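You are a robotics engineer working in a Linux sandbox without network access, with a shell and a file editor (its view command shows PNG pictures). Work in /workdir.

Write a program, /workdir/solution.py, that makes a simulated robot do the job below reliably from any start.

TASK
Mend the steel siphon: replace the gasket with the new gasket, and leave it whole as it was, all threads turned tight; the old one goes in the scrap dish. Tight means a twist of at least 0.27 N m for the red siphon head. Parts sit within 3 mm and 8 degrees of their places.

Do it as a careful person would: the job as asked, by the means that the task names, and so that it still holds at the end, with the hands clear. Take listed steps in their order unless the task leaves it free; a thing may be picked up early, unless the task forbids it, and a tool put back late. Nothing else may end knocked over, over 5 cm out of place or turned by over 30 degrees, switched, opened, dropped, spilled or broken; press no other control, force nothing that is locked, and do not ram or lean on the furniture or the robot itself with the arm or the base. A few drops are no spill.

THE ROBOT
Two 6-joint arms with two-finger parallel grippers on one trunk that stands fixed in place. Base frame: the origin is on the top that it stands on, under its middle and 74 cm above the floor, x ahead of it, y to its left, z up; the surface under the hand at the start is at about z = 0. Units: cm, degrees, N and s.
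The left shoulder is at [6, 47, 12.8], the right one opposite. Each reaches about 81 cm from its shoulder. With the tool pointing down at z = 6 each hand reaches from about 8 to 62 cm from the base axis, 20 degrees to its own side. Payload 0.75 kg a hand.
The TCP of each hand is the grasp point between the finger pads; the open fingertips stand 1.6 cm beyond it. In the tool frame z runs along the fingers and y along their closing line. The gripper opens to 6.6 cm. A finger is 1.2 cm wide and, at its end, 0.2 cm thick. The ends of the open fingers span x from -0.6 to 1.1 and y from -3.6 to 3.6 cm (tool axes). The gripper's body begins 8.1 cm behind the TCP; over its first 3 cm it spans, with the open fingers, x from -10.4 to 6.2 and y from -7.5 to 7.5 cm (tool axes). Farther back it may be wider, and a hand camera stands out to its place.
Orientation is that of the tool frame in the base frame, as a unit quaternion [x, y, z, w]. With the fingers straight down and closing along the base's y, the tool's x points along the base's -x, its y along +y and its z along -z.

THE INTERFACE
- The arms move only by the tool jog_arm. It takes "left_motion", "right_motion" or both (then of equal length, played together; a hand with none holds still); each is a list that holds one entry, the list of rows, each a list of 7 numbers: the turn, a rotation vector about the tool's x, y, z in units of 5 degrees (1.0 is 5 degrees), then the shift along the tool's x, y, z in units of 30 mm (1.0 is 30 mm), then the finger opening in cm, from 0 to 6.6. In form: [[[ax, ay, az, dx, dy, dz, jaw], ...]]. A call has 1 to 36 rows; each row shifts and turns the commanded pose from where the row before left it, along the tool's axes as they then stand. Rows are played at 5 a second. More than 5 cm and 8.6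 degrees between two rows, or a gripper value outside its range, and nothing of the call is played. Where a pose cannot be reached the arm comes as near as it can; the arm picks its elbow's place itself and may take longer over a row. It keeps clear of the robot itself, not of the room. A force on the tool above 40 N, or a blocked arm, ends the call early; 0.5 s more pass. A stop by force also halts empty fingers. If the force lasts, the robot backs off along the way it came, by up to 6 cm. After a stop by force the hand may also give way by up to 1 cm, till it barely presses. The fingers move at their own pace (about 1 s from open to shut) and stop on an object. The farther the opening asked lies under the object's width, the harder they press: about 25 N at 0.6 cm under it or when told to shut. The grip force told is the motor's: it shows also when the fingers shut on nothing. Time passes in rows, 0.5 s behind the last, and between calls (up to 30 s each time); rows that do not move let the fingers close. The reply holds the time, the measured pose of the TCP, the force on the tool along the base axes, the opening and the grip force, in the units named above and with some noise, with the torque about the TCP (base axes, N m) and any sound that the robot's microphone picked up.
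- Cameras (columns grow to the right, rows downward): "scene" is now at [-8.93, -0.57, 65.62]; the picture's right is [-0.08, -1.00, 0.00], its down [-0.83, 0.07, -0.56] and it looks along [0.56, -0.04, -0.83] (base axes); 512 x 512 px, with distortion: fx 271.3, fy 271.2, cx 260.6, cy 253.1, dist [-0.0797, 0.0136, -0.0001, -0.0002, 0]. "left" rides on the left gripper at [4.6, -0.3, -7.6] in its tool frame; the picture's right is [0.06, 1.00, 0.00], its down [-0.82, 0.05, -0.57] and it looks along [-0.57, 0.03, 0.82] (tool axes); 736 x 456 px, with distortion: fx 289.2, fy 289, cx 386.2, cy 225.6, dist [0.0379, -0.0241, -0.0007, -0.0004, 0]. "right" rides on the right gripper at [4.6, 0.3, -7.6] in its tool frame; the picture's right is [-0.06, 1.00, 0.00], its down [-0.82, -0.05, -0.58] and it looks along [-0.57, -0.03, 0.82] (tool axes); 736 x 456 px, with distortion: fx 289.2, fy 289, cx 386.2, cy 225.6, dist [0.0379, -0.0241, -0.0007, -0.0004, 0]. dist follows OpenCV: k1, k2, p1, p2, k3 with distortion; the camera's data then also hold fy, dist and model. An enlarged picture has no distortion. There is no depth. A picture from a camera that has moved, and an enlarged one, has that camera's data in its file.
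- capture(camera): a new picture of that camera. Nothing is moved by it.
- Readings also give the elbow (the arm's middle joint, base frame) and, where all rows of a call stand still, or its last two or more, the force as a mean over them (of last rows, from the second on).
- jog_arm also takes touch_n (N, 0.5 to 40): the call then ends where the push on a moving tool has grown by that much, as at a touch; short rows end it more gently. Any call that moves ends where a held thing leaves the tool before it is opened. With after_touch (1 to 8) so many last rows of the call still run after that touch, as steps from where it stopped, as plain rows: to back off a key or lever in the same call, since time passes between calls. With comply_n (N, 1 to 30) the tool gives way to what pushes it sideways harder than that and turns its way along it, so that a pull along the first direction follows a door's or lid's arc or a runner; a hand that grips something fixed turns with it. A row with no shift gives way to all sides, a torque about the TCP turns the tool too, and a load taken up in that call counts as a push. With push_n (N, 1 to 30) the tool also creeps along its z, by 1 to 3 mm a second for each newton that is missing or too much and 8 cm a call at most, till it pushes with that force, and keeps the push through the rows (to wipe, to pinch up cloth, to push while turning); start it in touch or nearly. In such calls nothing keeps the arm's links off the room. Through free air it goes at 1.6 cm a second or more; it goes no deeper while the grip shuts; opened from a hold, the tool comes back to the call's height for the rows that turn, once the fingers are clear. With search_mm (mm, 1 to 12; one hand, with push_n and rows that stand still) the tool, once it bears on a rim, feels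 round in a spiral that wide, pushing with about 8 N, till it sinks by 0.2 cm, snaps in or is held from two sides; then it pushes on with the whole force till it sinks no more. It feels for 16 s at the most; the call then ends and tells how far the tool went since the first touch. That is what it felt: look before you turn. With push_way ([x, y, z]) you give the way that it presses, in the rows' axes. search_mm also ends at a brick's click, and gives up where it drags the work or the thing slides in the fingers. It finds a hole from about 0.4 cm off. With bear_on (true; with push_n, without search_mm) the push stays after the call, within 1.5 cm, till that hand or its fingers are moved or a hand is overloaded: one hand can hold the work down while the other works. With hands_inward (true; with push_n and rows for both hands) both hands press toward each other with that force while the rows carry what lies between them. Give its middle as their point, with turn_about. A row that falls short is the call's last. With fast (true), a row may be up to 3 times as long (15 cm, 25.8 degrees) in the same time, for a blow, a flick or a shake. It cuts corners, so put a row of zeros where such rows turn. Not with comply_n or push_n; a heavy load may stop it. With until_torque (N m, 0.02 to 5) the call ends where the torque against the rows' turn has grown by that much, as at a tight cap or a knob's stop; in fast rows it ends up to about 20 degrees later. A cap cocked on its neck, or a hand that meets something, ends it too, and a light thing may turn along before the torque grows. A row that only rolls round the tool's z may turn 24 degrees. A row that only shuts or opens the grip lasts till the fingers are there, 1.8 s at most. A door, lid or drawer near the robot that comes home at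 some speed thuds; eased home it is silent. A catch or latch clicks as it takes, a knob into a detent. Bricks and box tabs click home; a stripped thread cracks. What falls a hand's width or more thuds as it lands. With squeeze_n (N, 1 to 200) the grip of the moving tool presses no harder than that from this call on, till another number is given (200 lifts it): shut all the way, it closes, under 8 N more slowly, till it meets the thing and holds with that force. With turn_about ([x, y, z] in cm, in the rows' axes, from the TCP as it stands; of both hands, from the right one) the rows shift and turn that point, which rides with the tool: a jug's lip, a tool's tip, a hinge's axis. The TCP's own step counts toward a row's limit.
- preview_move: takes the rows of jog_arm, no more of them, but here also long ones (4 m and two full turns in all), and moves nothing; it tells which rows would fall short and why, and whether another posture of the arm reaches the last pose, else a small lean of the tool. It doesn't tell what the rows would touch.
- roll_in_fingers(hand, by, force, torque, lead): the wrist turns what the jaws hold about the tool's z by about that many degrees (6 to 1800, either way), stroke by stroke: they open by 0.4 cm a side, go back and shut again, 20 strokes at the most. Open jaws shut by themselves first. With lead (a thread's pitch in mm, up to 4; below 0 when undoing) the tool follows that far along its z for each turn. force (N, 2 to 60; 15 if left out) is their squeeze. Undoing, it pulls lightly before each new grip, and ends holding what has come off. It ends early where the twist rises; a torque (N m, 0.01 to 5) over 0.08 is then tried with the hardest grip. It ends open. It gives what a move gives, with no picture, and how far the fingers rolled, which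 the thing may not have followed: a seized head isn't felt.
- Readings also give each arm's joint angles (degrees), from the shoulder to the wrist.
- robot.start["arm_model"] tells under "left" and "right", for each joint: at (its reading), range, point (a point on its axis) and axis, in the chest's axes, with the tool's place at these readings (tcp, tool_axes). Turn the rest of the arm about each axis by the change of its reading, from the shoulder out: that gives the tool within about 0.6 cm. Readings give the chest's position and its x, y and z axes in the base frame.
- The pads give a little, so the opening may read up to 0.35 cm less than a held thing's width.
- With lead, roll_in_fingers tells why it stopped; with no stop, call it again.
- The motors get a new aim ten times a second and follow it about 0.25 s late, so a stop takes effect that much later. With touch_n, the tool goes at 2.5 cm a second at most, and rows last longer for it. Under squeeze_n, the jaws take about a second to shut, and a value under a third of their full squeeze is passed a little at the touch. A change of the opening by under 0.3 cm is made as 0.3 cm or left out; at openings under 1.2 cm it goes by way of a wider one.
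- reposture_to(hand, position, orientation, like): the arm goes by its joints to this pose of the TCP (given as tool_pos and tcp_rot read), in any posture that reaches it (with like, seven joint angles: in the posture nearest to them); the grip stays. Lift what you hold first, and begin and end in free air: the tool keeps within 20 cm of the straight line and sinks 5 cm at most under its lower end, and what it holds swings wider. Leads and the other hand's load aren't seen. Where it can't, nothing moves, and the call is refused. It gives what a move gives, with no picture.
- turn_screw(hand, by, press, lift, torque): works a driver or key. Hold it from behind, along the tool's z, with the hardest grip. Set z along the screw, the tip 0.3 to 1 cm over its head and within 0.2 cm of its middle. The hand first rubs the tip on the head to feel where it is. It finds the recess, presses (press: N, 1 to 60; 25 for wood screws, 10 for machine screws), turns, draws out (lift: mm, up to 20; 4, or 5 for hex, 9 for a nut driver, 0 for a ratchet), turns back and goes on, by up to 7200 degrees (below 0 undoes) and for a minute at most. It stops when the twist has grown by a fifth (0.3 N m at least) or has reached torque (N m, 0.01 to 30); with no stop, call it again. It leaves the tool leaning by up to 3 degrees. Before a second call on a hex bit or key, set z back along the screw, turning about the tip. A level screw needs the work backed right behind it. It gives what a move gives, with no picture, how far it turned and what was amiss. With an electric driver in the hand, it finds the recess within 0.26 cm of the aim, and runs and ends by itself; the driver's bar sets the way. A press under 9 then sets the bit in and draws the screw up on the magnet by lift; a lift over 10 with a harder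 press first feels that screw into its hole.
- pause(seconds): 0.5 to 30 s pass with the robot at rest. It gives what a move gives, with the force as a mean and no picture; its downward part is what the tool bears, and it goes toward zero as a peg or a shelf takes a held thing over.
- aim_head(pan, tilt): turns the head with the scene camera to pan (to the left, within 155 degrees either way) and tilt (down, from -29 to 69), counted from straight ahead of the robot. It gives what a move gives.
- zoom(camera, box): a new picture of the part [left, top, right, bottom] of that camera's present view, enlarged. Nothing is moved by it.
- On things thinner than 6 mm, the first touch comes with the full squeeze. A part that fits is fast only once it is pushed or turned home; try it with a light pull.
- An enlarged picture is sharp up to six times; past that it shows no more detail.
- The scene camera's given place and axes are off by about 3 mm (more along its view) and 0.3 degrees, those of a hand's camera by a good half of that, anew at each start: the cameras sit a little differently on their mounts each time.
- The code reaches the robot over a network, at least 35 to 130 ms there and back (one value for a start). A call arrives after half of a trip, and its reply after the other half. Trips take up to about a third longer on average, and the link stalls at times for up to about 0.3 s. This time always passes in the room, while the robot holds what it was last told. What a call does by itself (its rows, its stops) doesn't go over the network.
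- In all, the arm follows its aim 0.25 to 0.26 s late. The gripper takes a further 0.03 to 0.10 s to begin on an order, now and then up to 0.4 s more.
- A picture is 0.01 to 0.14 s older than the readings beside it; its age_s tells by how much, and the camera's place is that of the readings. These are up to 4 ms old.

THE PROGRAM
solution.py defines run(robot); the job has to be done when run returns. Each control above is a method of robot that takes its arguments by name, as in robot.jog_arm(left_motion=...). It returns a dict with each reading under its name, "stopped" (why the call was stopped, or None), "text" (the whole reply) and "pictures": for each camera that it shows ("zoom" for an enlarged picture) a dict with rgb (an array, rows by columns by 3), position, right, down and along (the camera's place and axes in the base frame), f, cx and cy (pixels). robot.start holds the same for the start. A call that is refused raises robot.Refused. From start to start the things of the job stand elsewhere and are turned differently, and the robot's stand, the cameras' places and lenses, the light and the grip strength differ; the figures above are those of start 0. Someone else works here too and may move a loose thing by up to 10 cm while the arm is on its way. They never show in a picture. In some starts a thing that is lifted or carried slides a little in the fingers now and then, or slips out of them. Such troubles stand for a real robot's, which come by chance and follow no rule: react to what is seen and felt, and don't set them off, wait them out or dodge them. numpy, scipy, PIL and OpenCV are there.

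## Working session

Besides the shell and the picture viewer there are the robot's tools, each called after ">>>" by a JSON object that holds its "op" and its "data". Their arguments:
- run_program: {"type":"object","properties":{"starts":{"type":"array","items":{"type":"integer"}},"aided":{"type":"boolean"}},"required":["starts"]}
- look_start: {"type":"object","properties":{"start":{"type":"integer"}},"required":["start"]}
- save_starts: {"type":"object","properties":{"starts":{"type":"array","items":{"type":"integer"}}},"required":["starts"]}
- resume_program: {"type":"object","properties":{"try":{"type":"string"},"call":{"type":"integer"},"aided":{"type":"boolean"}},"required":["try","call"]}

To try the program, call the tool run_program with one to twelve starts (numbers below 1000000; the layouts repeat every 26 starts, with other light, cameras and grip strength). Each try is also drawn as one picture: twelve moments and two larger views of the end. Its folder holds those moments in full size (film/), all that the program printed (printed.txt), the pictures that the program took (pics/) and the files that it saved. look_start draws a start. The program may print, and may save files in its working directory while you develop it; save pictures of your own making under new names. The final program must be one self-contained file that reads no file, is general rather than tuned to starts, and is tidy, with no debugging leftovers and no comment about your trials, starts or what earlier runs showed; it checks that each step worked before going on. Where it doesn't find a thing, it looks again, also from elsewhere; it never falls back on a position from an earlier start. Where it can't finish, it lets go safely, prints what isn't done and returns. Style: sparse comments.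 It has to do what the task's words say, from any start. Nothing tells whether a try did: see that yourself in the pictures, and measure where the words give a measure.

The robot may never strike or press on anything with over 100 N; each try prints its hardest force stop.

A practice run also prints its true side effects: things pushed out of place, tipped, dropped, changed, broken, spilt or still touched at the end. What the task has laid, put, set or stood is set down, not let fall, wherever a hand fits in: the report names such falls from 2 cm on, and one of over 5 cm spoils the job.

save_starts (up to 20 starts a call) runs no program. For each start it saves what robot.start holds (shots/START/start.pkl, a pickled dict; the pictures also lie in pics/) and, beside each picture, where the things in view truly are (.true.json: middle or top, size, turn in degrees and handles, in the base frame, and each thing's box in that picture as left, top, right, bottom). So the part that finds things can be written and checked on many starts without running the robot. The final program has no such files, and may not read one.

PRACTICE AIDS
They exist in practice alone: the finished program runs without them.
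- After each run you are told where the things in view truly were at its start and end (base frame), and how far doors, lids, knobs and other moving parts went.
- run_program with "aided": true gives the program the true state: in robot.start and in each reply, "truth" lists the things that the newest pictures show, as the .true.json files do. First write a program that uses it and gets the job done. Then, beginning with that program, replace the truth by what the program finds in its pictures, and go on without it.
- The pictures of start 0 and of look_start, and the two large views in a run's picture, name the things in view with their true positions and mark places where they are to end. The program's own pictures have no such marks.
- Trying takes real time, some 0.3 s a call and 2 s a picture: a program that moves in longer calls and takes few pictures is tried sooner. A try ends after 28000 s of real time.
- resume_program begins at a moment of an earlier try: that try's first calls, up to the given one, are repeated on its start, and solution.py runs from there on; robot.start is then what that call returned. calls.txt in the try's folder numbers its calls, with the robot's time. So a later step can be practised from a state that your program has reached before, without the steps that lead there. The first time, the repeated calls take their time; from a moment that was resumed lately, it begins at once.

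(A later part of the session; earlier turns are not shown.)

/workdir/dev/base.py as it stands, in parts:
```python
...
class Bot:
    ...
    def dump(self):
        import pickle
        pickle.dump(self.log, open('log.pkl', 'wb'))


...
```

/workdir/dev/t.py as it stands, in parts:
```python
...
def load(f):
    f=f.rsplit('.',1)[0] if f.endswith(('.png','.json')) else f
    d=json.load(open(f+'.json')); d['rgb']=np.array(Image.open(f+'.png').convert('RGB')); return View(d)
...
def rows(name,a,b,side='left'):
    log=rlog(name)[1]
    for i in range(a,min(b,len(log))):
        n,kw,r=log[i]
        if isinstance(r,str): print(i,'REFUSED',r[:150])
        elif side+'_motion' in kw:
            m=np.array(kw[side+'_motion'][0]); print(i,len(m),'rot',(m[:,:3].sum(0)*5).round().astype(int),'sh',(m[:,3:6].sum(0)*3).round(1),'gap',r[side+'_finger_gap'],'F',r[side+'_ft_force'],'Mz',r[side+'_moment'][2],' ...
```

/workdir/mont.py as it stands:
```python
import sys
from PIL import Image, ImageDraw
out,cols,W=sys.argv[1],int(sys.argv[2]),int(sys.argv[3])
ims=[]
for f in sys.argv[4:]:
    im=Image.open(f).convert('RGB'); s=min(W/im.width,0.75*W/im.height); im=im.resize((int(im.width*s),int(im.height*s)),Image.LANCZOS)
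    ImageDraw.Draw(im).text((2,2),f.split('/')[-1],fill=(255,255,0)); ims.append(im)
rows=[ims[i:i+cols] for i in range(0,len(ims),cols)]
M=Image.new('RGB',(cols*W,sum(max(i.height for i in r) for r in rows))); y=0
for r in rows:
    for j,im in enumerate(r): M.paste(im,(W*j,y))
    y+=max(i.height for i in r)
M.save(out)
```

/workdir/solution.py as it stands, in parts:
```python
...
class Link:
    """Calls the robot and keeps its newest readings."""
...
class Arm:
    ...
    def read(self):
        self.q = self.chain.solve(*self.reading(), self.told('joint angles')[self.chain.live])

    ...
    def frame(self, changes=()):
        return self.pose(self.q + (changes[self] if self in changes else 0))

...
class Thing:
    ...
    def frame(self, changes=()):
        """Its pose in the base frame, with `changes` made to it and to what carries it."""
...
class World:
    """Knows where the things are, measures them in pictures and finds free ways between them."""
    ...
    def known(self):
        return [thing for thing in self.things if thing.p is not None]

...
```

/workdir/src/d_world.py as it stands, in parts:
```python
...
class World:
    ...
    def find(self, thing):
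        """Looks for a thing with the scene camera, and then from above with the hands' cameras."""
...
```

View /workdir/pics/m.png

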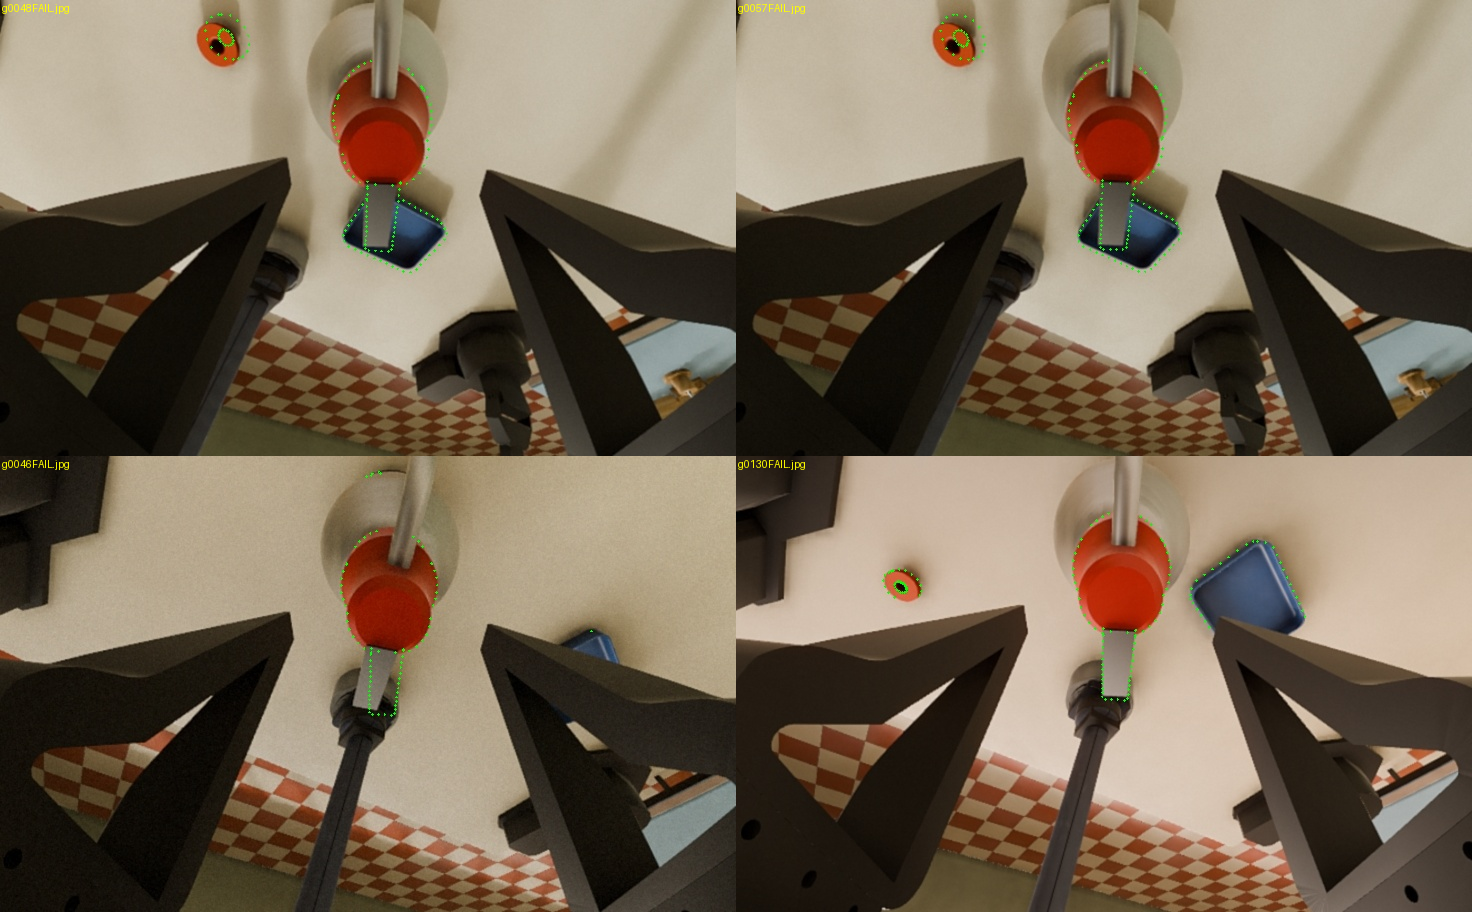

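```bash
cd /workdir; cat > dev/record.py <<'EOF'


_GAUGES = []
_picture0, _gauge0 = Link.picture, World.gauge


def _pic(self, *a):
    v = _picture0(self, *a)
    v.n = self.robot.count() - 1
    return v


def _rec(self, views, sought, *a, **k):
    nm = lambda o: None if o is None else getattr(o, 'name', None) or o.side
    r = dict(n=self.link.robot.count(), args=(a, k), sought={t.name: s for t, s in sought.items()},
             views=[(v.n, v.p, v.R, v.q, nm(v.arm), v.arm and v.arm.gap) for v in views],
             things={t.name: (nm(t.on), t.p, t.R, t.squash) for t in self.things},
             arms=[(x.offsets, x.q, x.gauged_at, nm(x.held), x.aim, x.camera.p, x.camera.R) for x in self.arms],
             state={k: v for k, v in self.link.state.items() if k not in ('pictures', 'text')}, ok=False)
    _GAUGES.append(r)
    _gauge0(self, views, sought, *a, **k)
    r.update(ok=True, after={t.name: t.frame() for t in self.known()})


Link.picture, World.gauge = _pic, _rec
EOF
cat > dev/extract.py <<'EOF'
import sys,pickle,contextlib,io
for name in sys.argv[1:]:
    d=f'/workdir/runs/{name}'; ns={}
    exec(open(d+'/solution.py').read().split('import time as _time')[0]+open('/workdir/dev/record.py').read(),ns)
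    st,log=pickle.load(open(d+'/log.pkl','rb'))
    class Stop(BaseException): pass
    class Rb:
        start=st; Refused=KeyError; n=0
        def count(s): return s.n
        def __getattr__(s,nm):
            def call(**k):
                if s.n>=len(log) or log[s.n][0]!=nm: raise Stop
                s.n+=1; r=log[s.n-1][2]
                if isinstance(r,str): raise KeyError(r)
                return r
            return call
    rb=Rb()
    with contextlib.suppress(Stop),contextlib.redirect_stdout(io.StringIO()): ns['run'](rb)
    pickle.dump(ns['_GAUGES'],open(d+'/gauges.pkl','wb')); print(name,rb.n,len(log),len(ns['_GAUGES']),flush=True)
EOF
export OMP_NUM_THREADS=1 OPENBLAS_NUM_THREADS=1
(python3 dev/extract.py 029_start19 029_start4 029_start23 029_start17 029_start12 > /tmp/ex1.txt 2>&1 &) ; (python3 dev/extract.py 029_start6 029_start15 029_start1 > /tmp/ex2.txt 2>&1 &); sleep 100; cat /tmp/ex1.txt /tmp/ex2.txt; grep -n "did not go over" -B12 -A12 runs/029_start6/printed.txt | cut -c1-200
```

```text
029_start19 91 91 7
029_start4 89 89 7
80-430 gauge 0.72 bottle[.17 -.18 0 0 0 -.04] right[.03 .03 -.02 .05 .05 -.07] dip[-.02 0 -.03 0 .49 -.20] new[.01 .01 -.03 0 0 0]
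81-437 gauge 0.67 bottle[-.01 .02 0 0 0 -.03] right[.02 .04 -.01 -.04 .04 .06] dip[-.02 0 .03 0 .02 .09] new[.01 .01 -.01 0 0 0]
82-452 gauge 0.74 bottle[.01 .04 0 0 0 .12] right[.04 -.17 -.11 -.91 .33 .99] dip[-.03 -.01 .18 0 0 0]
83-452 STEP putting the head on 698 21:50:27
84-453 plan left [ 7.3  16.53  2.8 ] [ 88.   4. 127.   0.  49.  12.] tilt 0 0.0s
85-461 gauge 0.86 bottle[.04 -.15 0 0 0 0] head[.05 .06 0 0 0 -.21] left[.26 -.14 .20 .19 -.73 -.89]
86-466 gauge 0.81 bottle[.05 -.07 0 0 0 .01] head[.05 -.04 0 0 0 -.05] left[.01 .02 .03 -.04 -.06 -.03]
87-472 shut head 5.13 33.2 err [.09 -.10 .07] [.09 -.07 .06]
88-label 184 477 plan left [20.49 -0.52 27.45] [ 73.  30.  37.  -0. 108.  48.] tilt 5 0.1s
89-487 gauge 0.79 bottle[-.15 .05 0 0 0 .29] left[-.14 -.11 .47 -.70 -.40 1.43] right[-.10 .16 .34 .86 -.32 -.05] head[-.14 .01 -.09 .38 .32 -.53] dip[.01 .02 -.01 0 0 0]
90-495 gauge 0.83 bottle[.01 .02 0 0 0 .09] left[.01 -.03 .04 -.04 -.05 .19] right[-.05 .01 .06 .13 -.03 .04] head[0 0 0 -.04 .04 -.01] dip[0 0 0 0 0 0]
91-503 gauge 0.88 bottle[-.03 -.03 0 0 0 .18] left[-.01 -.05 .02 .05 .04 .28] right[-.02 0 .04 .03 -.07 -.15] head[.01 -.01 0 .11 .07 .02] dip[.01 0 -.01 0 0 0]
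92:While putting the head on: the head did not go over the dip tube.
93-514 STEP putting the head on 770 21:52:04
94-label 184 518 plan left [20.18 -0.47 27.35] [ 74.  31.  36.  -1. 109.  58.] tilt 4 0.1s
95-527 gauge 0.81 bottle[0 -.04 0 0 0 .26] left[-.01 -.21 .57 0 -.33 -.13] right[0 .36 -.10 .15 -.18 -.40] head[-.02 .01 0 -.07 -.10 -.02] dip[-.01 .01 -.01 0 0 0]
96-535 gauge 0.82 bottle[-.02 .02 0 0 0 .24] left[0 0 -.01 .07 .02 -.02] right[.04 .01 -.03 -.02 .01 -.08] head[.02 .01 0 -.10 .10 .06] dip[0 .01 0 0 0 0]
97-542 gauge 0.85 bottle[-.02 .06 0 0 0 .26] left[-.05 -.08 -.03 .17 .16 -.13] right[-.01 -.03 -.01 .06 -.02 .09] head[.01 0 0 .01 .03 .01] dip[.01 0 .01 0 0 0]
98-550 turn -158 undone 992 M 0.16 err [.05 .05 -.01] 5.13
99-553 STEP tightening the head 812 21:53:29
100-567 gauge* 0.85 bottle[.01 .08 0 0 0 -.23] left[0 -.02 -.01 -.19 .15 0] head[0 0 -.03 0 0 -18.09]
101-label 186 573 shut head 5.02 33.1 err [-.01 0 -.03] [-.02 -.02 -.02]
102-926:0.15 861:0.17 810:0.10 588 gauge 0.96 bottle[-.07 0 0 0 0 -.01] left[-.01 -.03 -.02 .14 .05 -.08] head[0 0 -.06 0 0 -.26]
103-label 186 595 shut head 4.98 32.8 err [-.01 -.03 -.01] [.02 0 .16]
104-745:0.13 680:0.15 630:0.12 610 gauge 0.84 bottle[.01 .01 0 0 0 .05] left[0 0 0 -.02 0 -.02] head[0 0 .01 0 0 1.26]
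```

```bash
cd /workdir; python3 - <<'EOF'
exec(open('dev/t.py').read())
rows('029_start6',503,514)
print()
rows('029_start6',542,553)
for s in (1,12,15,17,23):
    t=open(f'runs/029_start{s}/printed.txt').read().split('\n')
    i=[k for k,l in enumerate(t) if 'STEP tightening' in l][0]; n=int(t[i].split()[0]); print(s); rows(f'029_start{s}',n-8,n-2)
EOF
python3 mont.py pics/m.png 1 1900 runs/029_start6/g0503.jpg runs/029_start6/g0542.jpg
```

```text
503 2 rot [0 0 1] sh [ 0.2 -0.3  0.7] gap 5.13 F [5.0, -16.5, 5.4] Mz 0.09 p [20.99, -0.18, 22.91] 
504 1 rot [0 0 0] sh [ 0.  -0.1 -0.2] gap 5.13 F [3.8, -12.3, 2.9] Mz 0.1 p [21.0, -0.16, 22.98] 
505 1 rot [0 0 0] sh [ 0.  -0.  -0.1] gap 5.13 F [2.6, -10.2, 1.8] Mz 0.09 p [20.95, -0.06, 23.17] 
506 1 rot [-1  1  0] sh [-0.  -0.3  1.2] gap 5.13 F [0.6, 0.1, 0.8] Mz 0.03 p [20.92, -0.01, 23.18] 
507 1 rot [0 0 0] sh [-0.   0.   0.1] gap 5.13 F [0.1, 2.1, -1.1] Mz -0.09 p [20.88, -0.0, 23.07] 
508 10 rot [ 1 -1  0] sh [0.2 0.1 1.4] gap 5.13 F [3.2, -9.7, 2.8] Mz 0.04 p [20.86, -0.02, 21.1] 
509 11 rot [ 4 -3 -1] sh [-0.5 -0.2 -6.2] gap 5.13 F [-3.2, 11.0, -7.2] Mz 0.02 p [20.91, -0.18, 27.44] 
510 4 rot [ 5 -5  0] sh [-0.3  0.1 -4.1] gap 5.13 F [4.3, -9.3, 3.3] Mz 0.02 p [20.94, -0.17, 30.82] 

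542 2 rot [-1  0  0] sh [-0.   0.1  1.1] gap 5.13 F [5.8, -16.5, 3.9] Mz -0.07 p [20.9, -0.08, 22.74] 
543 1 rot [0 0 0] sh [-0.  -0.  -0.2] gap 5.13 F [0.1, 2.2, -5.7] Mz -0.06 p [20.86, 0.04, 22.78] 
544 1 rot [1 0 0] sh [-0.1 -0.1 -0.3] gap 5.13 F [1.3, -3.8, -2.7] Mz -0.08 p [21.02, -0.06, 22.98] 
545 1 rot [0 1 0] sh [0.2 0.  0.3] gap 5.13 F [5.3, -15.0, 4.1] Mz -0.06 p [20.91, -0.07, 22.9] 
546 1 rot [-1  0  0] sh [-0.2 -0.3  0.8] gap 5.13 F [-0.6, 3.5, -2.8] Mz -0.07 p [20.85, -0.07, 22.9] 
547 10 rot [1 0 0] sh [0.2 0.2 1.8] gap 5.13 F [5.6, -11.8, 3.5] Mz -0.16 p [20.93, -0.0, 20.65] 
548 2 rot [-2  1  0] sh [ 0.1 -0.1  1.7] gap 5.13 F [3.7, -9.0, 14.6] Mz -0.11 p [20.95, 0.02, 20.64] 
549 30 rot [  0   0 159] sh [ 0.  0. -0.] gap 5.13 F [-0.2, 2.1, 5.5] Mz 0.16 p [20.99, -0.04, 20.48] 
550 2 rot [-2  1  0] sh [ 0.1 -0.1 -1.7] gap 5.13 F [0.7, 1.2, -6.6] Mz -0.01 p [20.98, -0.04, 20.48] 
551 2 rot [0 0 0] sh [0. 0. 0.] gap 6.61 F [-0.6, 0.0, -2.7] Mz 0.04 p [20.97, 0.0, 20.5] 
552 6 rot [-4  1 -1] sh [ 0.2  0.3 -5.6] gap 6.61 F [-3.7, 13.9, -7.3] Mz 0.08 p [20.92, -0.06, 26.97] 
1
433 1 rot [0 0 0] sh [-0.1  0.1  0. ] gap 5.12 F [-4.0, 9.1, -4.7] Mz -0.05 p [25.35, 5.86, 23.49] 
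434 1 rot [0 0 0] sh [ 0.3  0.3 -0.5] gap 5.12 F [6.4, -11.4, 2.3] Mz -0.1 p [25.46, 5.93, 23.2] 
435 10 rot [ 0  0 -1] sh [-0.2  0.1  2.5] gap 5.12 F [3.3, -7.8, 3.5] Mz -0.08 p [25.45, 5.92, 21.08] 
436 2 rot [-2  1  0] sh [-0.1  0.3  1.5] gap 5.12 F [2.8, -7.7, 13.7] Mz -0.06 p [25.44, 5.95, 21.05] 
437 28 rot [  0   0 154] sh [-0. -0.  0.] gap 5.12 F [0.9, -3.2, 6.9] Mz 0.2 p [25.68, 5.97, 20.89] 
438 2 rot [-2  0  0] sh [-0.2  0.1 -1.5] gap 5.12 F [1.4, -4.9, -3.8] Mz 0.18 p [25.68, 5.97, 20.9] 
12
422 1 rot [-1  0  0] sh [-0.1 -0.1  0.6] gap 5.13 F [-0.9, 4.1, -4.8] Mz 0.07 p [20.98, 4.79, 23.22] 
423 1 rot [0 0 0] sh [ 0.1 -0.   0.2] gap 5.13 F [-2.3, 6.0, -2.8] Mz 0.03 p [20.93, 4.78, 23.22] 
424 10 rot [0 0 0] sh [0.2 0.2 2. ] gap 5.13 F [3.0, -8.8, 0.1] Mz 0.18 p [21.04, 4.83, 20.71] 
425 2 rot [-2  1  0] sh [0.2 0.1 1.5] gap 5.13 F [1.9, -8.4, 12.6] Mz 0.14 p [21.03, 4.84, 20.7] 
426 28 rot [  0   0 156] sh [ 0. -0.  0.] gap 5.13 F [-2.5, 2.3, 2.5] Mz 0.1 p [20.82, 4.85, 20.55] 
427 2 rot [-2  1  0] sh [ 0.1  0.1 -1.5] gap 5.13 F [-2.3, 3.3, -10.6] Mz 0.03 p [20.83, 4.86, 20.55] 
15
453 1 rot [-1  1  0] sh [-0.1 -0.1  0.6] gap 5.13 F [-3.4, 6.7, -4.4] Mz -0.08 p [26.05, 9.8, 23.4] 
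454 1 rot [0 0 0] sh [ 0.1 -0.1  0. ] gap 5.13 F [-3.7, 6.1, -4.2] Mz -0.07 p [25.92, 9.73, 23.38] 
455 10 rot [0 0 0] sh [0.2 0.3 2.1] gap 5.13 F [3.9, -8.7, 1.6] Mz -0.05 p [25.92, 9.75, 20.91] 
456 2 rot [-2  1  0] sh [0.1 0.2 1.4] gap 5.13 F [0.3, -3.3, 7.5] Mz -0.11 p [25.87, 9.81, 20.83] 
457 28 rot [  0   0 149] sh [-0. -0.  0.] gap 5.13 F [-3.0, 1.9, 8.6] Mz 0.2 p [25.28, 9.91, 20.67] 
458 2 rot [-2  0  0] sh [-0.   0.2 -1.4] gap 5.13 F [-2.3, 0.1, -4.2] Mz 0.11 p [25.3, 9.92, 20.68] 
17
447 1 rot [0 0 0] sh [-0. -0. -0.] gap 5.11 F [-0.1, -0.5, -3.0] Mz 0.0 p [20.94, 10.5, 22.97] 
448 1 rot [0 0 0] sh [0.  0.  0.1] gap 5.11 F [1.7, -6.3, 0.8] Mz 0.01 p [20.95, 10.44, 22.98] 
449 10 rot [0 0 0] sh [-0.  -0.1  2.8] gap 5.11 F [2.9, -8.6, 7.3] Mz 0.09 p [20.9, 10.42, 20.6] 
450 2 rot [-2  1  0] sh [0.1 0.1 1.3] gap 5.11 F [0.9, -2.8, 11.1] Mz 0.06 p [20.89, 10.42, 20.57] 
451 30 rot [  0   0 164] sh [ 0. -0.  0.] gap 5.11 F [-2.1, -2.6, 10.4] Mz 0.18 p [20.7, 10.41, 20.41] 
452 2 rot [-2  0  0] sh [ 0.   0.1 -1.3] gap 5.11 F [-2.6, 2.1, -8.0] Mz 0.09 p [20.69, 10.42, 20.41] 
23
465 1 rot [0 0 0] sh [-0.   0.  -0.1] gap 5.13 F [2.5, -6.6, 2.1] Mz -0.11 p [20.77, 10.15, 23.45] 
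466 1 rot [0 0 0] sh [ 0.   0.1 -0.2] gap 5.13 F [1.2, -6.8, 1.0] Mz -0.04 p [20.76, 10.19, 23.45] 
467 10 rot [0 0 0] sh [ 0.  -0.1  2.6] gap 5.13 F [1.3, -8.3, 2.7] Mz -0.1 p [20.74, 10.22, 20.87] 
468 2 rot [-2  1  0] sh [0.1 0.2 1.3] gap 5.13 F [1.4, -6.1, 14.0] Mz -0.06 p [20.74, 10.22, 20.86] 
469 30 rot [  0   0 164] sh [ 0. -0.  0.] gap 5.13 F [-1.8, -3.4, 7.8] Mz 0.12 p [20.45, 10.23, 20.69] 
470 2 rot [-2  0  0] sh [ 0.1  0.2 -1.3] gap 5.13 F [-1.4, -1.4, -5.1] Mz 0.0 p [20.45, 10.24, 20.7] 
```

View /workdir/pics/m.png

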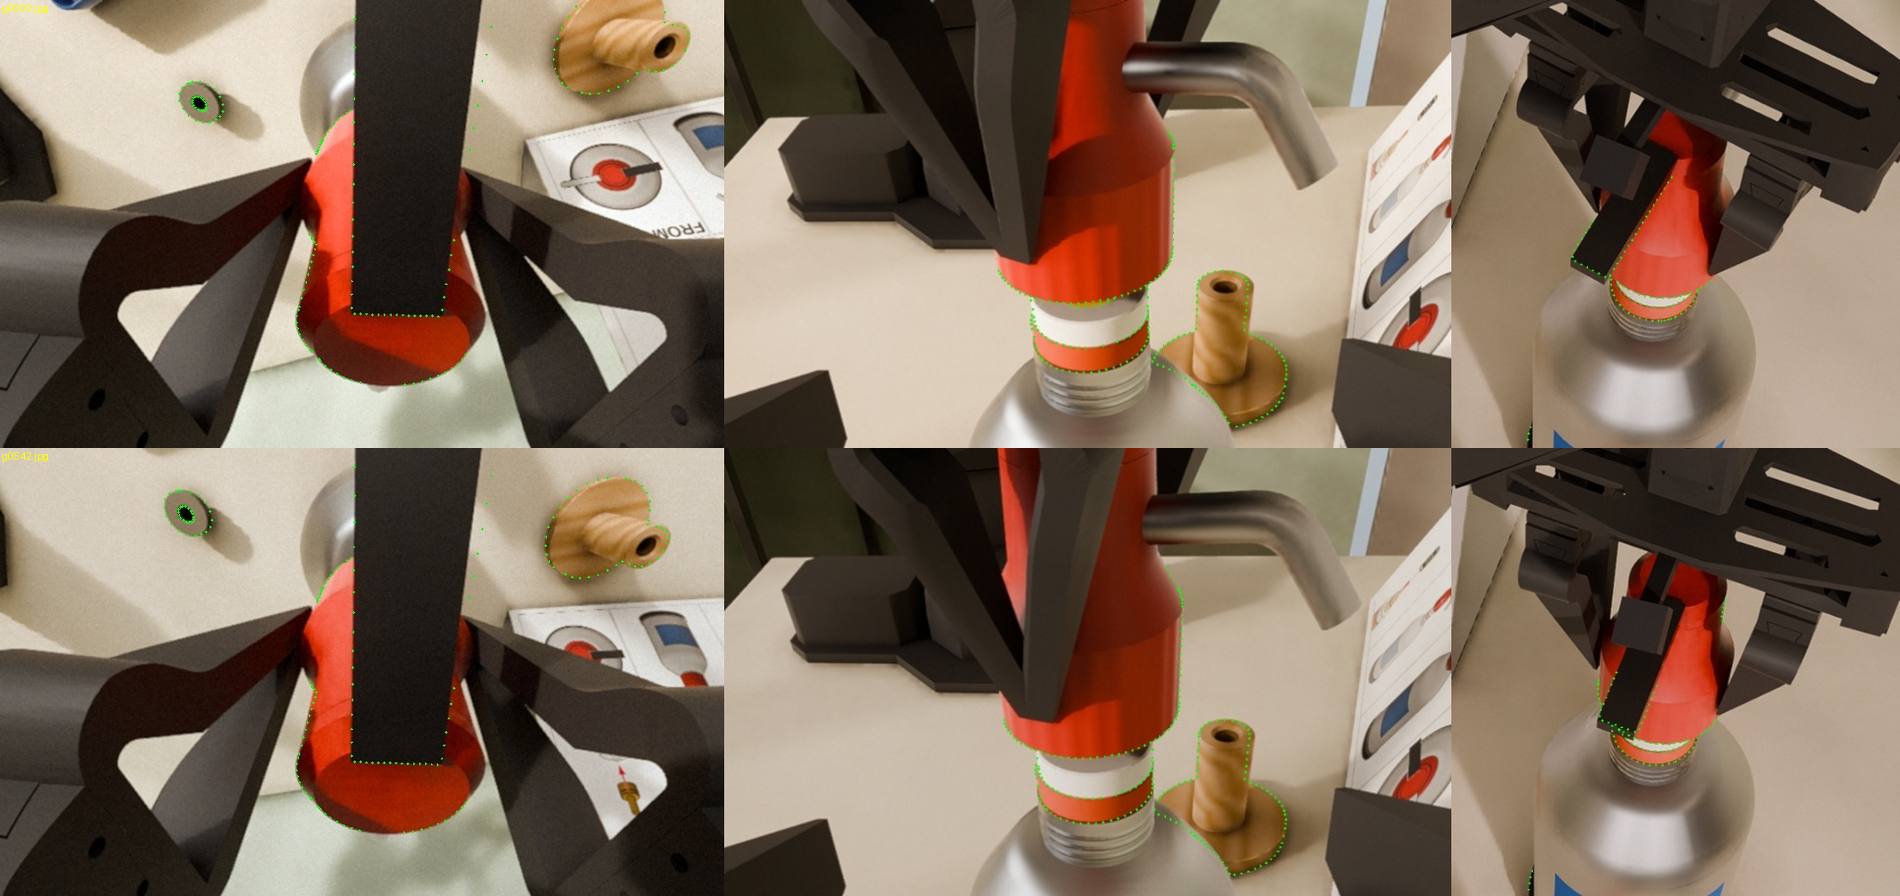

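```bash
cd /workdir; cat /tmp/ex1.txt /tmp/ex2.txt; python3 - <<'EOF'
import re
for s in (6,1,12,15,17,23):
    t=open(f'runs/029_start{s}/printed.txt').read()
    i=t.index('STEP tightening'); pre=t[:i].strip().split('\n')[-2]
    print('==',s,pre[:60])
    j=t.find('STEP putting the old'); seg=t[i:j if j>0 else None]
    out=[]
    for m in re.finditer(r'head\[[^\]]* (\S+)\]|(-?\d+):(-?\d\.\d\d)|label (-?\d+)|(While[^\n]*)',seg):
        out.append(f'<h{m[1]}>' if m[1] else f'{m[2]}:{m[3]}' if m[2] else f'L{m[4]}' if m[4] else m[5][26:50])
    print(' '.join(out)[:1100])
EOF
```

```text
029_start19 91 91 7
029_start4 89 89 7
029_start6 820 820 54
== 6 550 turn -158 undone 992 M 0.16 err [.05 .05 -.01] 5.13
<h-18.09> L186 926:0.15 861:0.17 810:0.10 <h-.26> L186 745:0.13 680:0.15 630:0.12 <h1.26> L185 567:0.13 502:0.16 451:0.10 <h-.37> L185 385:0.17 320:0.13 270:0.13 <h.53> L184 207:0.14 142:0.16 91:0.29 <h.71> L185 70:0.64  the head came tight at  <h.89> <h-.26> L184 61:0.61  the head came tight at  <h7.10> <h-.04> L184 59:0.64
== 1 438 turn -154 undone 996 M 0.2 err [.25 .07 -.12] 5.12
<h18.61> <h.14> L-174 932:0.15 867:0.17 816:0.19 <h.45> L-174 752:0.21 687:0.19 637:0.19 <h-.50> L-174 571:0.20 506:0.22 457:0.15 <h-.19> L-174 392:0.19 327:0.20 277:0.18 <h.35> L-175 213:0.19 148:0.20 97:0.17 <h0> L-175 70:0.68  the head came tight at  <h1.11> <h.06> L-177 63:0.72  the head came tight at  <h6.35> <h.03> L-177 60:0.66
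== 12 427 turn -156 undone 994 M 0.1 err [-.23 .07 -.12] 5.13
<h.98> <h-.20> L-178 930:0.13 865:0.18 814:0.15 <h-.33> L-178 749:0.14 684:0.13 634:0.17 <h.42> L-179 570:0.13 505:0.14 455:0.18 <h.55> L-179 390:0.13 325:0.17 274:0.15 <h.43> L-179 210:0.17 145:0.16 95:0.19 <h.79> L-179 70:0.44 66:0.37 62:0.62  the head came tight at  <h12.19> <h.05> L-178 65:0.38 61:0.59  the head came tight at  <h11.32> <h.33> L-179 63:0.58  the head came tight at  <h9.28> <h.09> L-180 64:0.50 60:0.61
== 15 458 turn -148 undone 992 M 0.2 err [-.63 .18 -.24] 5.13
<h21.16> <h.22> L-169 929:0.17 864:0.14 814:0.15 <h-.27> L-170 749:0.19 684:0.13 635:0.20 <h.59> L-171 571:0.14 506:0.19 455:0.16 <h.42> L-171 391:0.18 326:0.17 276:0.14 <h.17> L-171 211:0.17 146:0.19 95:0.17 <h-.71> L-171 70:0.39 66:0.46 62:0.54 58:0.58
== 17 452 turn -164 undone 996 M 0.18 err [-.25 -.05 -.05] 5.11
<h6.35> <h-.16> L-178 932:0.16 867:0.18 816:0.18 <h-.44> L-178 751:0.15 686:0.21 637:0.14 <h.61> L-178 572:0.20 507:0.19 456:0.14 <h.16> L-178 392:0.22 327:0.19 276:0.20 <h-.32> L-182 215:0.16 150:0.19 100:0.33 <h.11> L-182 70:0.53 66:0.91  the head came tight at  <h11.95> <h.28> L-183 70:0.54 66:0.90  the head came tight at  <h12.83> <h.28> L-183 70:0.43 66:0.85  the head came tight at  <h12.71> <h-.07> L-184 70:0.66  the head came tight at 
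== 23 470 turn -164 undone 996 M 0.12 err [-.33 .02 -.23] 5.13
<h-17.34> <h.08> L-178 932:0.13 867:0.12 817:0.15 <h-.45> L-178 751:0.15 686:0.17 637:0.15 <h.77> L-178 572:0.15 507:0.15 457:0.16 <h-.06> L-179 392:0.14 327:0.13 277:0.14 <h.85> L-179 213:0.13 148:0.15 97:0.40 <h-.74> L-180 70:0.62  the head came tight at  <h11.36> <h.10> L-181 70:0.62  the head came tight at  <h11.40> <h.25> L-182 70:0.53 66:0.68  the head came tight at  <h12.51> <h.30> L-183 70:0.46 66:0.70  the head came tight at 
```

```bash
cd /workdir; cat /tmp/ex1.txt /tmp/ex2.txt; grep -n "still on its" -B6 -A14 runs/029_start15/printed.txt | cut -c1-180; python3 - <<'EOF'
exec(open('dev/t.py').read())
rows('029_start15',160,174)
for s in (1,12,17,23,6):
    t=open(f'runs/029_start{s}/printed.txt').read().split('\n')
    i=[k for k,l in enumerate(t) if ' plan left' in l][0]; n=int(t[i-1].split()[0]); print(s,t[i-1]); rows(f'029_start{s}',n-3,n+4)
EOF
```

```text
029_start19 91 91 7
029_start4 89 89 7
029_start23 710 710 49
029_start6 820 820 54
22-140 gauge 0.94 bottle[-.02 .05 0 0 0 0] left[0 0 0 .09 .07 .03] head[0 0 .04 0 0 -.05]
23-label -181 146 shut head 5.05 24.8 err [-.01 0 -.03] [-.02 0 -.03]
24-148 turn 49 undone 1075 M -0.2 err [.13 -.06 -.06] 5.07
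25-155 gauge 0.87 bottle[.18 -.02 0 0 0 -.02] left[.01 -.03 -.01 -.07 -.04 -.08] head[0 0 .04 0 0 -.48]
26-label -181 163 shut head 5.13 24.7 err [-.07 -.04 0] [.01 -.07 -.09]
27-165 turn 46 undone 1120 M -0.25 err [.25 -.01 -.69] 5.07
28:While taking the head off: the head is still on its thread.
29-175 STEP taking the head off 252 21:34:14
30-182 gauge 0.85 bottle[.01 -.07 0 0 0 -.43] left[.57 .21 -.13 -.53 -.18 -.04] head[0 0 0 0 0 -10.64]
31-188 gauge 0.91 bottle[-.01 .01 0 0 0 .01] left[-.01 0 0 -.06 .11 .09] head[0 0 -.03 0 0 .23]
32-label -181 192 shut head 5.13 24.7 err [.01 .04 -.02] [-.02 .06 -.05]
33-194 turn 45 undone 1154 M -0.57 err [-.69 .05 -.58] 5.02
34-199 plan left [ 7.44 16.68  2.6 ] [ 87.   4. 128.  -0.  49.  12.] tilt 0 0.1s
35-208 gaugeFAIL 0.19 bottle[.04 -.16 0 0 0 0] left[.02 -.02 -.01 -.05 .01 -.16] head[-.53 .02 -.11 .52 -1.85 .24]
36-While taking the head off: the head did not show as expected.
37-212 STEP taking the head off 297 21:35:41
38-214 plan left [ 7.44 16.68  2.6 ] [ 87.   4. 128.  -0.  49.  12.] tilt 0 0.1s
39-221 gauge 0.41 bottle[.05 -.17 0 0 0 0] left[.08 -.07 .04 .27 .01 -.05] head[-.64 .03 -.51 -.20 -.11 .90]
40-237 STEP lifting the dip tube out 328 21:36:38
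41-245 gauge 0.76 bottle[.19 -.12 0 0 0 .04] right[.44 -.19 -.15 -2.07 1.18 1.94] dip[0 .01 .07 0 0 0]
42-248 gauge 0.77 bottle[.01 -.06 0 0 0 .05] right[.02 .11 .04 .07 .10 -.12] dip[0 .01 -.01 0 0 0]
160 1 rot [0 0 0] sh [-0.  0.  0.] gap 6.56 F [-2.6, 6.2, -1.7] Mz 0.09 p [25.3, 9.64, 20.77] 
161 1 rot [0 0 0] sh [ 0. -0.  0.] gap 6.56 F [-2.8, 3.9, -1.0] Mz 0.02 p [25.31, 9.64, 20.77] 
162 2 rot [0 0 0] sh [0. 0. 0.] gap 5.13 F [-1.6, 1.5, 1.9] Mz 0.07 p [25.39, 9.61, 20.68] 
163 2 rot [1 2 0] sh [ 0.2 -0.1  1.7] gap 5.13 F [0.8, -2.2, 17.0] Mz 0.02 p [25.39, 9.61, 20.66] 
164 8 rot [  0   0 -47] sh [0. 0. 0.] gap 5.07 F [0.6, 1.9, 9.6] Mz -0.25 p [25.63, 9.68, 20.07] 
165 2 rot [ 1 -3  0] sh [-0.2 -0.1 -1.7] gap 5.07 F [-0.4, 1.5, 0.7] Mz -0.07 p [25.63, 9.68, 20.09] 
166 6 rot [0 0 0] sh [-0.  -0.  -1.2] gap 5.07 F [-1.4, 3.4, -5.2] Mz -0.12 p [25.58, 9.69, 21.22] 
167 4 rot [0 0 0] sh [0.3 0.1 1.3] gap 5.07 F [3.9, -6.0, 2.2] Mz -0.02 p [25.58, 9.69, 20.39] 
168 2 rot [0 0 0] sh [0. 0. 0.] gap 5.07 F [3.8, -5.1, 1.8] Mz -0.02 p [25.58, 9.69, 20.38] 
169 2 rot [0 0 0] sh [0. 0. 0.] gap 6.56 F [3.4, -6.4, 3.5] Mz -0.05 p [25.59, 9.68, 20.37] 
170 6 rot [0 0 0] sh [-0.3 -0.1 -6.6] gap 6.56 F [-4.4, 8.4, -4.8] Mz -0.05 p [25.59, 9.69, 27.17] 
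171 4 rot [0 0 0] sh [-0.  -0.  -3.5] gap 6.56 F [-4.0, 8.8, -7.0] Mz -0.1 p [25.56, 9.77, 30.59] 
1 175 turn 47 undone 1120 M -0.26 err [.26 .08 -.12] 5.12
172 2 rot [0 0 0] sh [0. 0. 0.] gap 5.12 F [2.2, -3.8, 0.5] Mz 0.03 p [25.59, 5.57, 21.04] 
173 2 rot [1 3 0] sh [0.2 0.2 1.8] gap 5.12 F [3.5, -9.0, 14.4] Mz 0.04 p [25.59, 5.57, 21.03] 
174 8 rot [  0   0 -48] sh [0. 0. 0.] gap 5.12 F [4.0, -5.9, 12.1] Mz -0.26 p [25.79, 5.72, 21.0] 
175 2 rot [ 1 -2  0] sh [ 0.1 -0.3 -1.8] gap 5.12 F [1.6, -2.3, 0.7] Mz -0.05 p [25.8, 5.73, 21.02] 
176 6 rot [0 1 0] sh [-0.3 -0.2 -0.6] gap 5.12 F [-1.7, 5.3, -2.9] Mz -0.06 p [25.73, 5.67, 22.06] 
177 5 rot [0 0 0] sh [ 0.1 -0.1 -1.3] gap 5.12 F [-4.7, 10.9, -6.9] Mz -0.06 p [25.7, 5.72, 23.45] 
178 11 rot [ 0 -1  2] sh [ 0.4 -0.3 -6.9] gap 5.12 F [-5.7, 11.3, -9.3] Mz -0.01 p [25.91, 5.84, 30.35] 
12 164 turn 46 undone 1120 M -0.37 err [.03 0 -.01] 5.13
161 2 rot [0 0 0] sh [0. 0. 0.] gap 5.13 F [-2.5, 6.1, 0.0] Mz 0.1 p [20.89, 4.58, 20.93] 
162 2 rot [1 2 0] sh [ 0.1 -0.2  1.8] gap 5.13 F [0.1, 0.1, 17.1] Mz 0.03 p [20.88, 4.58, 20.92] 
163 8 rot [  0   0 -46] sh [-0.  0. -0.] gap 5.13 F [0.0, -0.9, 18.6] Mz -0.37 p [21.0, 4.55, 20.91] 
164 2 rot [ 1 -3  0] sh [-0.2  0.1 -1.8] gap 5.13 F [0.4, -0.8, 2.7] Mz -0.12 p [21.02, 4.56, 20.9] 
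165 6 rot [0 0 0] sh [-0.   0.1 -1.2] gap 5.13 F [-3.2, 9.5, -5.4] Mz -0.03 p [20.97, 4.62, 21.98] 
166 5 rot [0 0 0] sh [-0.   0.1 -1.3] gap 5.13 F [-3.2, 10.1, -5.8] Mz -0.06 p [21.03, 4.66, 23.27] 
167 11 rot [ 0  0 -1] sh [-0.   0.2 -6.9] gap 5.13 F [-4.7, 11.8, -8.5] Mz 0.05 p [20.95, 4.66, 30.28] 
17 166 turn 48 undone 1120 M -0.31 err [-.04 .06 -.10] 5.11
163 2 rot [0 0 0] sh [0. 0. 0.] gap 5.11 F [0.8, -6.5, 0.3] Mz 0.1 p [20.8, 10.11, 20.68] 
164 2 rot [1 2 0] sh [ 0.2 -0.1  1.5] gap 5.11 F [0.6, -3.6, 10.6] Mz 0.17 p [20.8, 10.13, 20.67] 
165 8 rot [  0   0 -48] sh [-0.  0. -0.] gap 5.11 F [-0.3, 1.4, 8.9] Mz -0.31 p [20.93, 10.21, 20.66] 
166 2 rot [ 1 -2  0] sh [-0.2 -0.  -1.6] gap 5.11 F [1.2, -2.6, 0.3] Mz -0.08 p [20.93, 10.2, 20.66] 
167 6 rot [ 0 -1  0] sh [-0.2 -0.1 -1.6] gap 5.11 F [-0.8, 3.0, -4.7] Mz -0.08 p [20.92, 10.21, 22.06] 
168 5 rot [0 1 0] sh [-0.1 -0.  -0.7] gap 5.11 F [-2.9, 7.3, -5.1] Mz -0.09 p [20.93, 10.13, 23.27] 
169 11 rot [0 0 0] sh [ 0.   0.1 -6.9] gap 5.11 F [-3.1, 8.9, -7.6] Mz -0.04 p [20.96, 10.06, 30.18] 
23 191 turn 46 undone 1120 M -0.22 err [.24 .06 .06] 5.13
188 2 rot [0 0 0] sh [0. 0. 0.] gap 5.13 F [1.5, -1.8, -0.5] Mz 0.02 p [20.71, 9.95, 20.87] 
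189 2 rot [1 2 0] sh [ 0.2 -0.1  1.6] gap 5.13 F [1.7, -4.2, 10.3] Mz 0.04 p [20.74, 9.92, 20.85] 
190 8 rot [  0   0 -46] sh [-0.  0. -0.] gap 5.13 F [0.9, 1.0, 8.2] Mz -0.22 p [20.83, 10.04, 20.85] 
191 2 rot [ 1 -2  0] sh [-0.2 -0.1 -1.6] gap 5.13 F [0.0, 0.1, 0.0] Mz 0.0 p [20.83, 10.04, 20.86] 
192 6 rot [0 0 0] sh [-0.   0.  -1.2] gap 5.13 F [-0.2, 2.4, -5.2] Mz -0.05 p [20.77, 10.08, 21.95] 
193 5 rot [0 1 0] sh [-0.1 -0.1 -0.7] gap 5.13 F [-2.7, 7.7, -5.7] Mz -0.01 p [20.69, 10.04, 23.2] 
194 11 rot [0 0 0] sh [-0.1  0.  -6.9] gap 5.13 F [-2.1, 9.6, -7.5] Mz -0.08 p [20.71, 10.14, 30.11] 
6 240 turn 45 undone 1120 M -0.28 err [-.07 -.01 .16] 5.13
237 2 rot [0 0 0] sh [0. 0. 0.] gap 5.13 F [-0.8, 4.6, 0.2] Mz -0.07 p [21.2, 0.47, 20.83] 
238 2 rot [1 2 0] sh [-0.1 -0.1  2. ] gap 5.13 F [-1.6, 2.9, 8.7] Mz 0.15 p [21.16, 0.46, 20.77] 
239 8 rot [  0   0 -45] sh [-0. -0. -0.] gap 5.13 F [0.7, -0.1, 10.2] Mz -0.28 p [21.11, 0.42, 20.74] 
240 2 rot [ 1 -2  0] sh [ 0.   0.2 -2. ] gap 5.13 F [-1.3, 6.4, -0.5] Mz -0.07 p [21.14, 0.44, 20.86] 
241 6 rot [-1  1  0] sh [-0.1 -0.1 -0.1] gap 5.13 F [-3.7, 12.4, -6.2] Mz 0.0 p [21.12, 0.43, 21.8] 
242 5 rot [0 0 0] sh [ 0.   0.1 -1.3] gap 5.13 F [-4.1, 13.7, -7.5] Mz -0.04 p [21.09, 0.42, 23.04] 
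243 11 rot [  5 -10  -1] sh [-0.2  0.3 -7.9] gap 5.13 F [1.0, -3.1, -2.6] Mz 0.05 p [21.11, 0.21, 29.79] 
```

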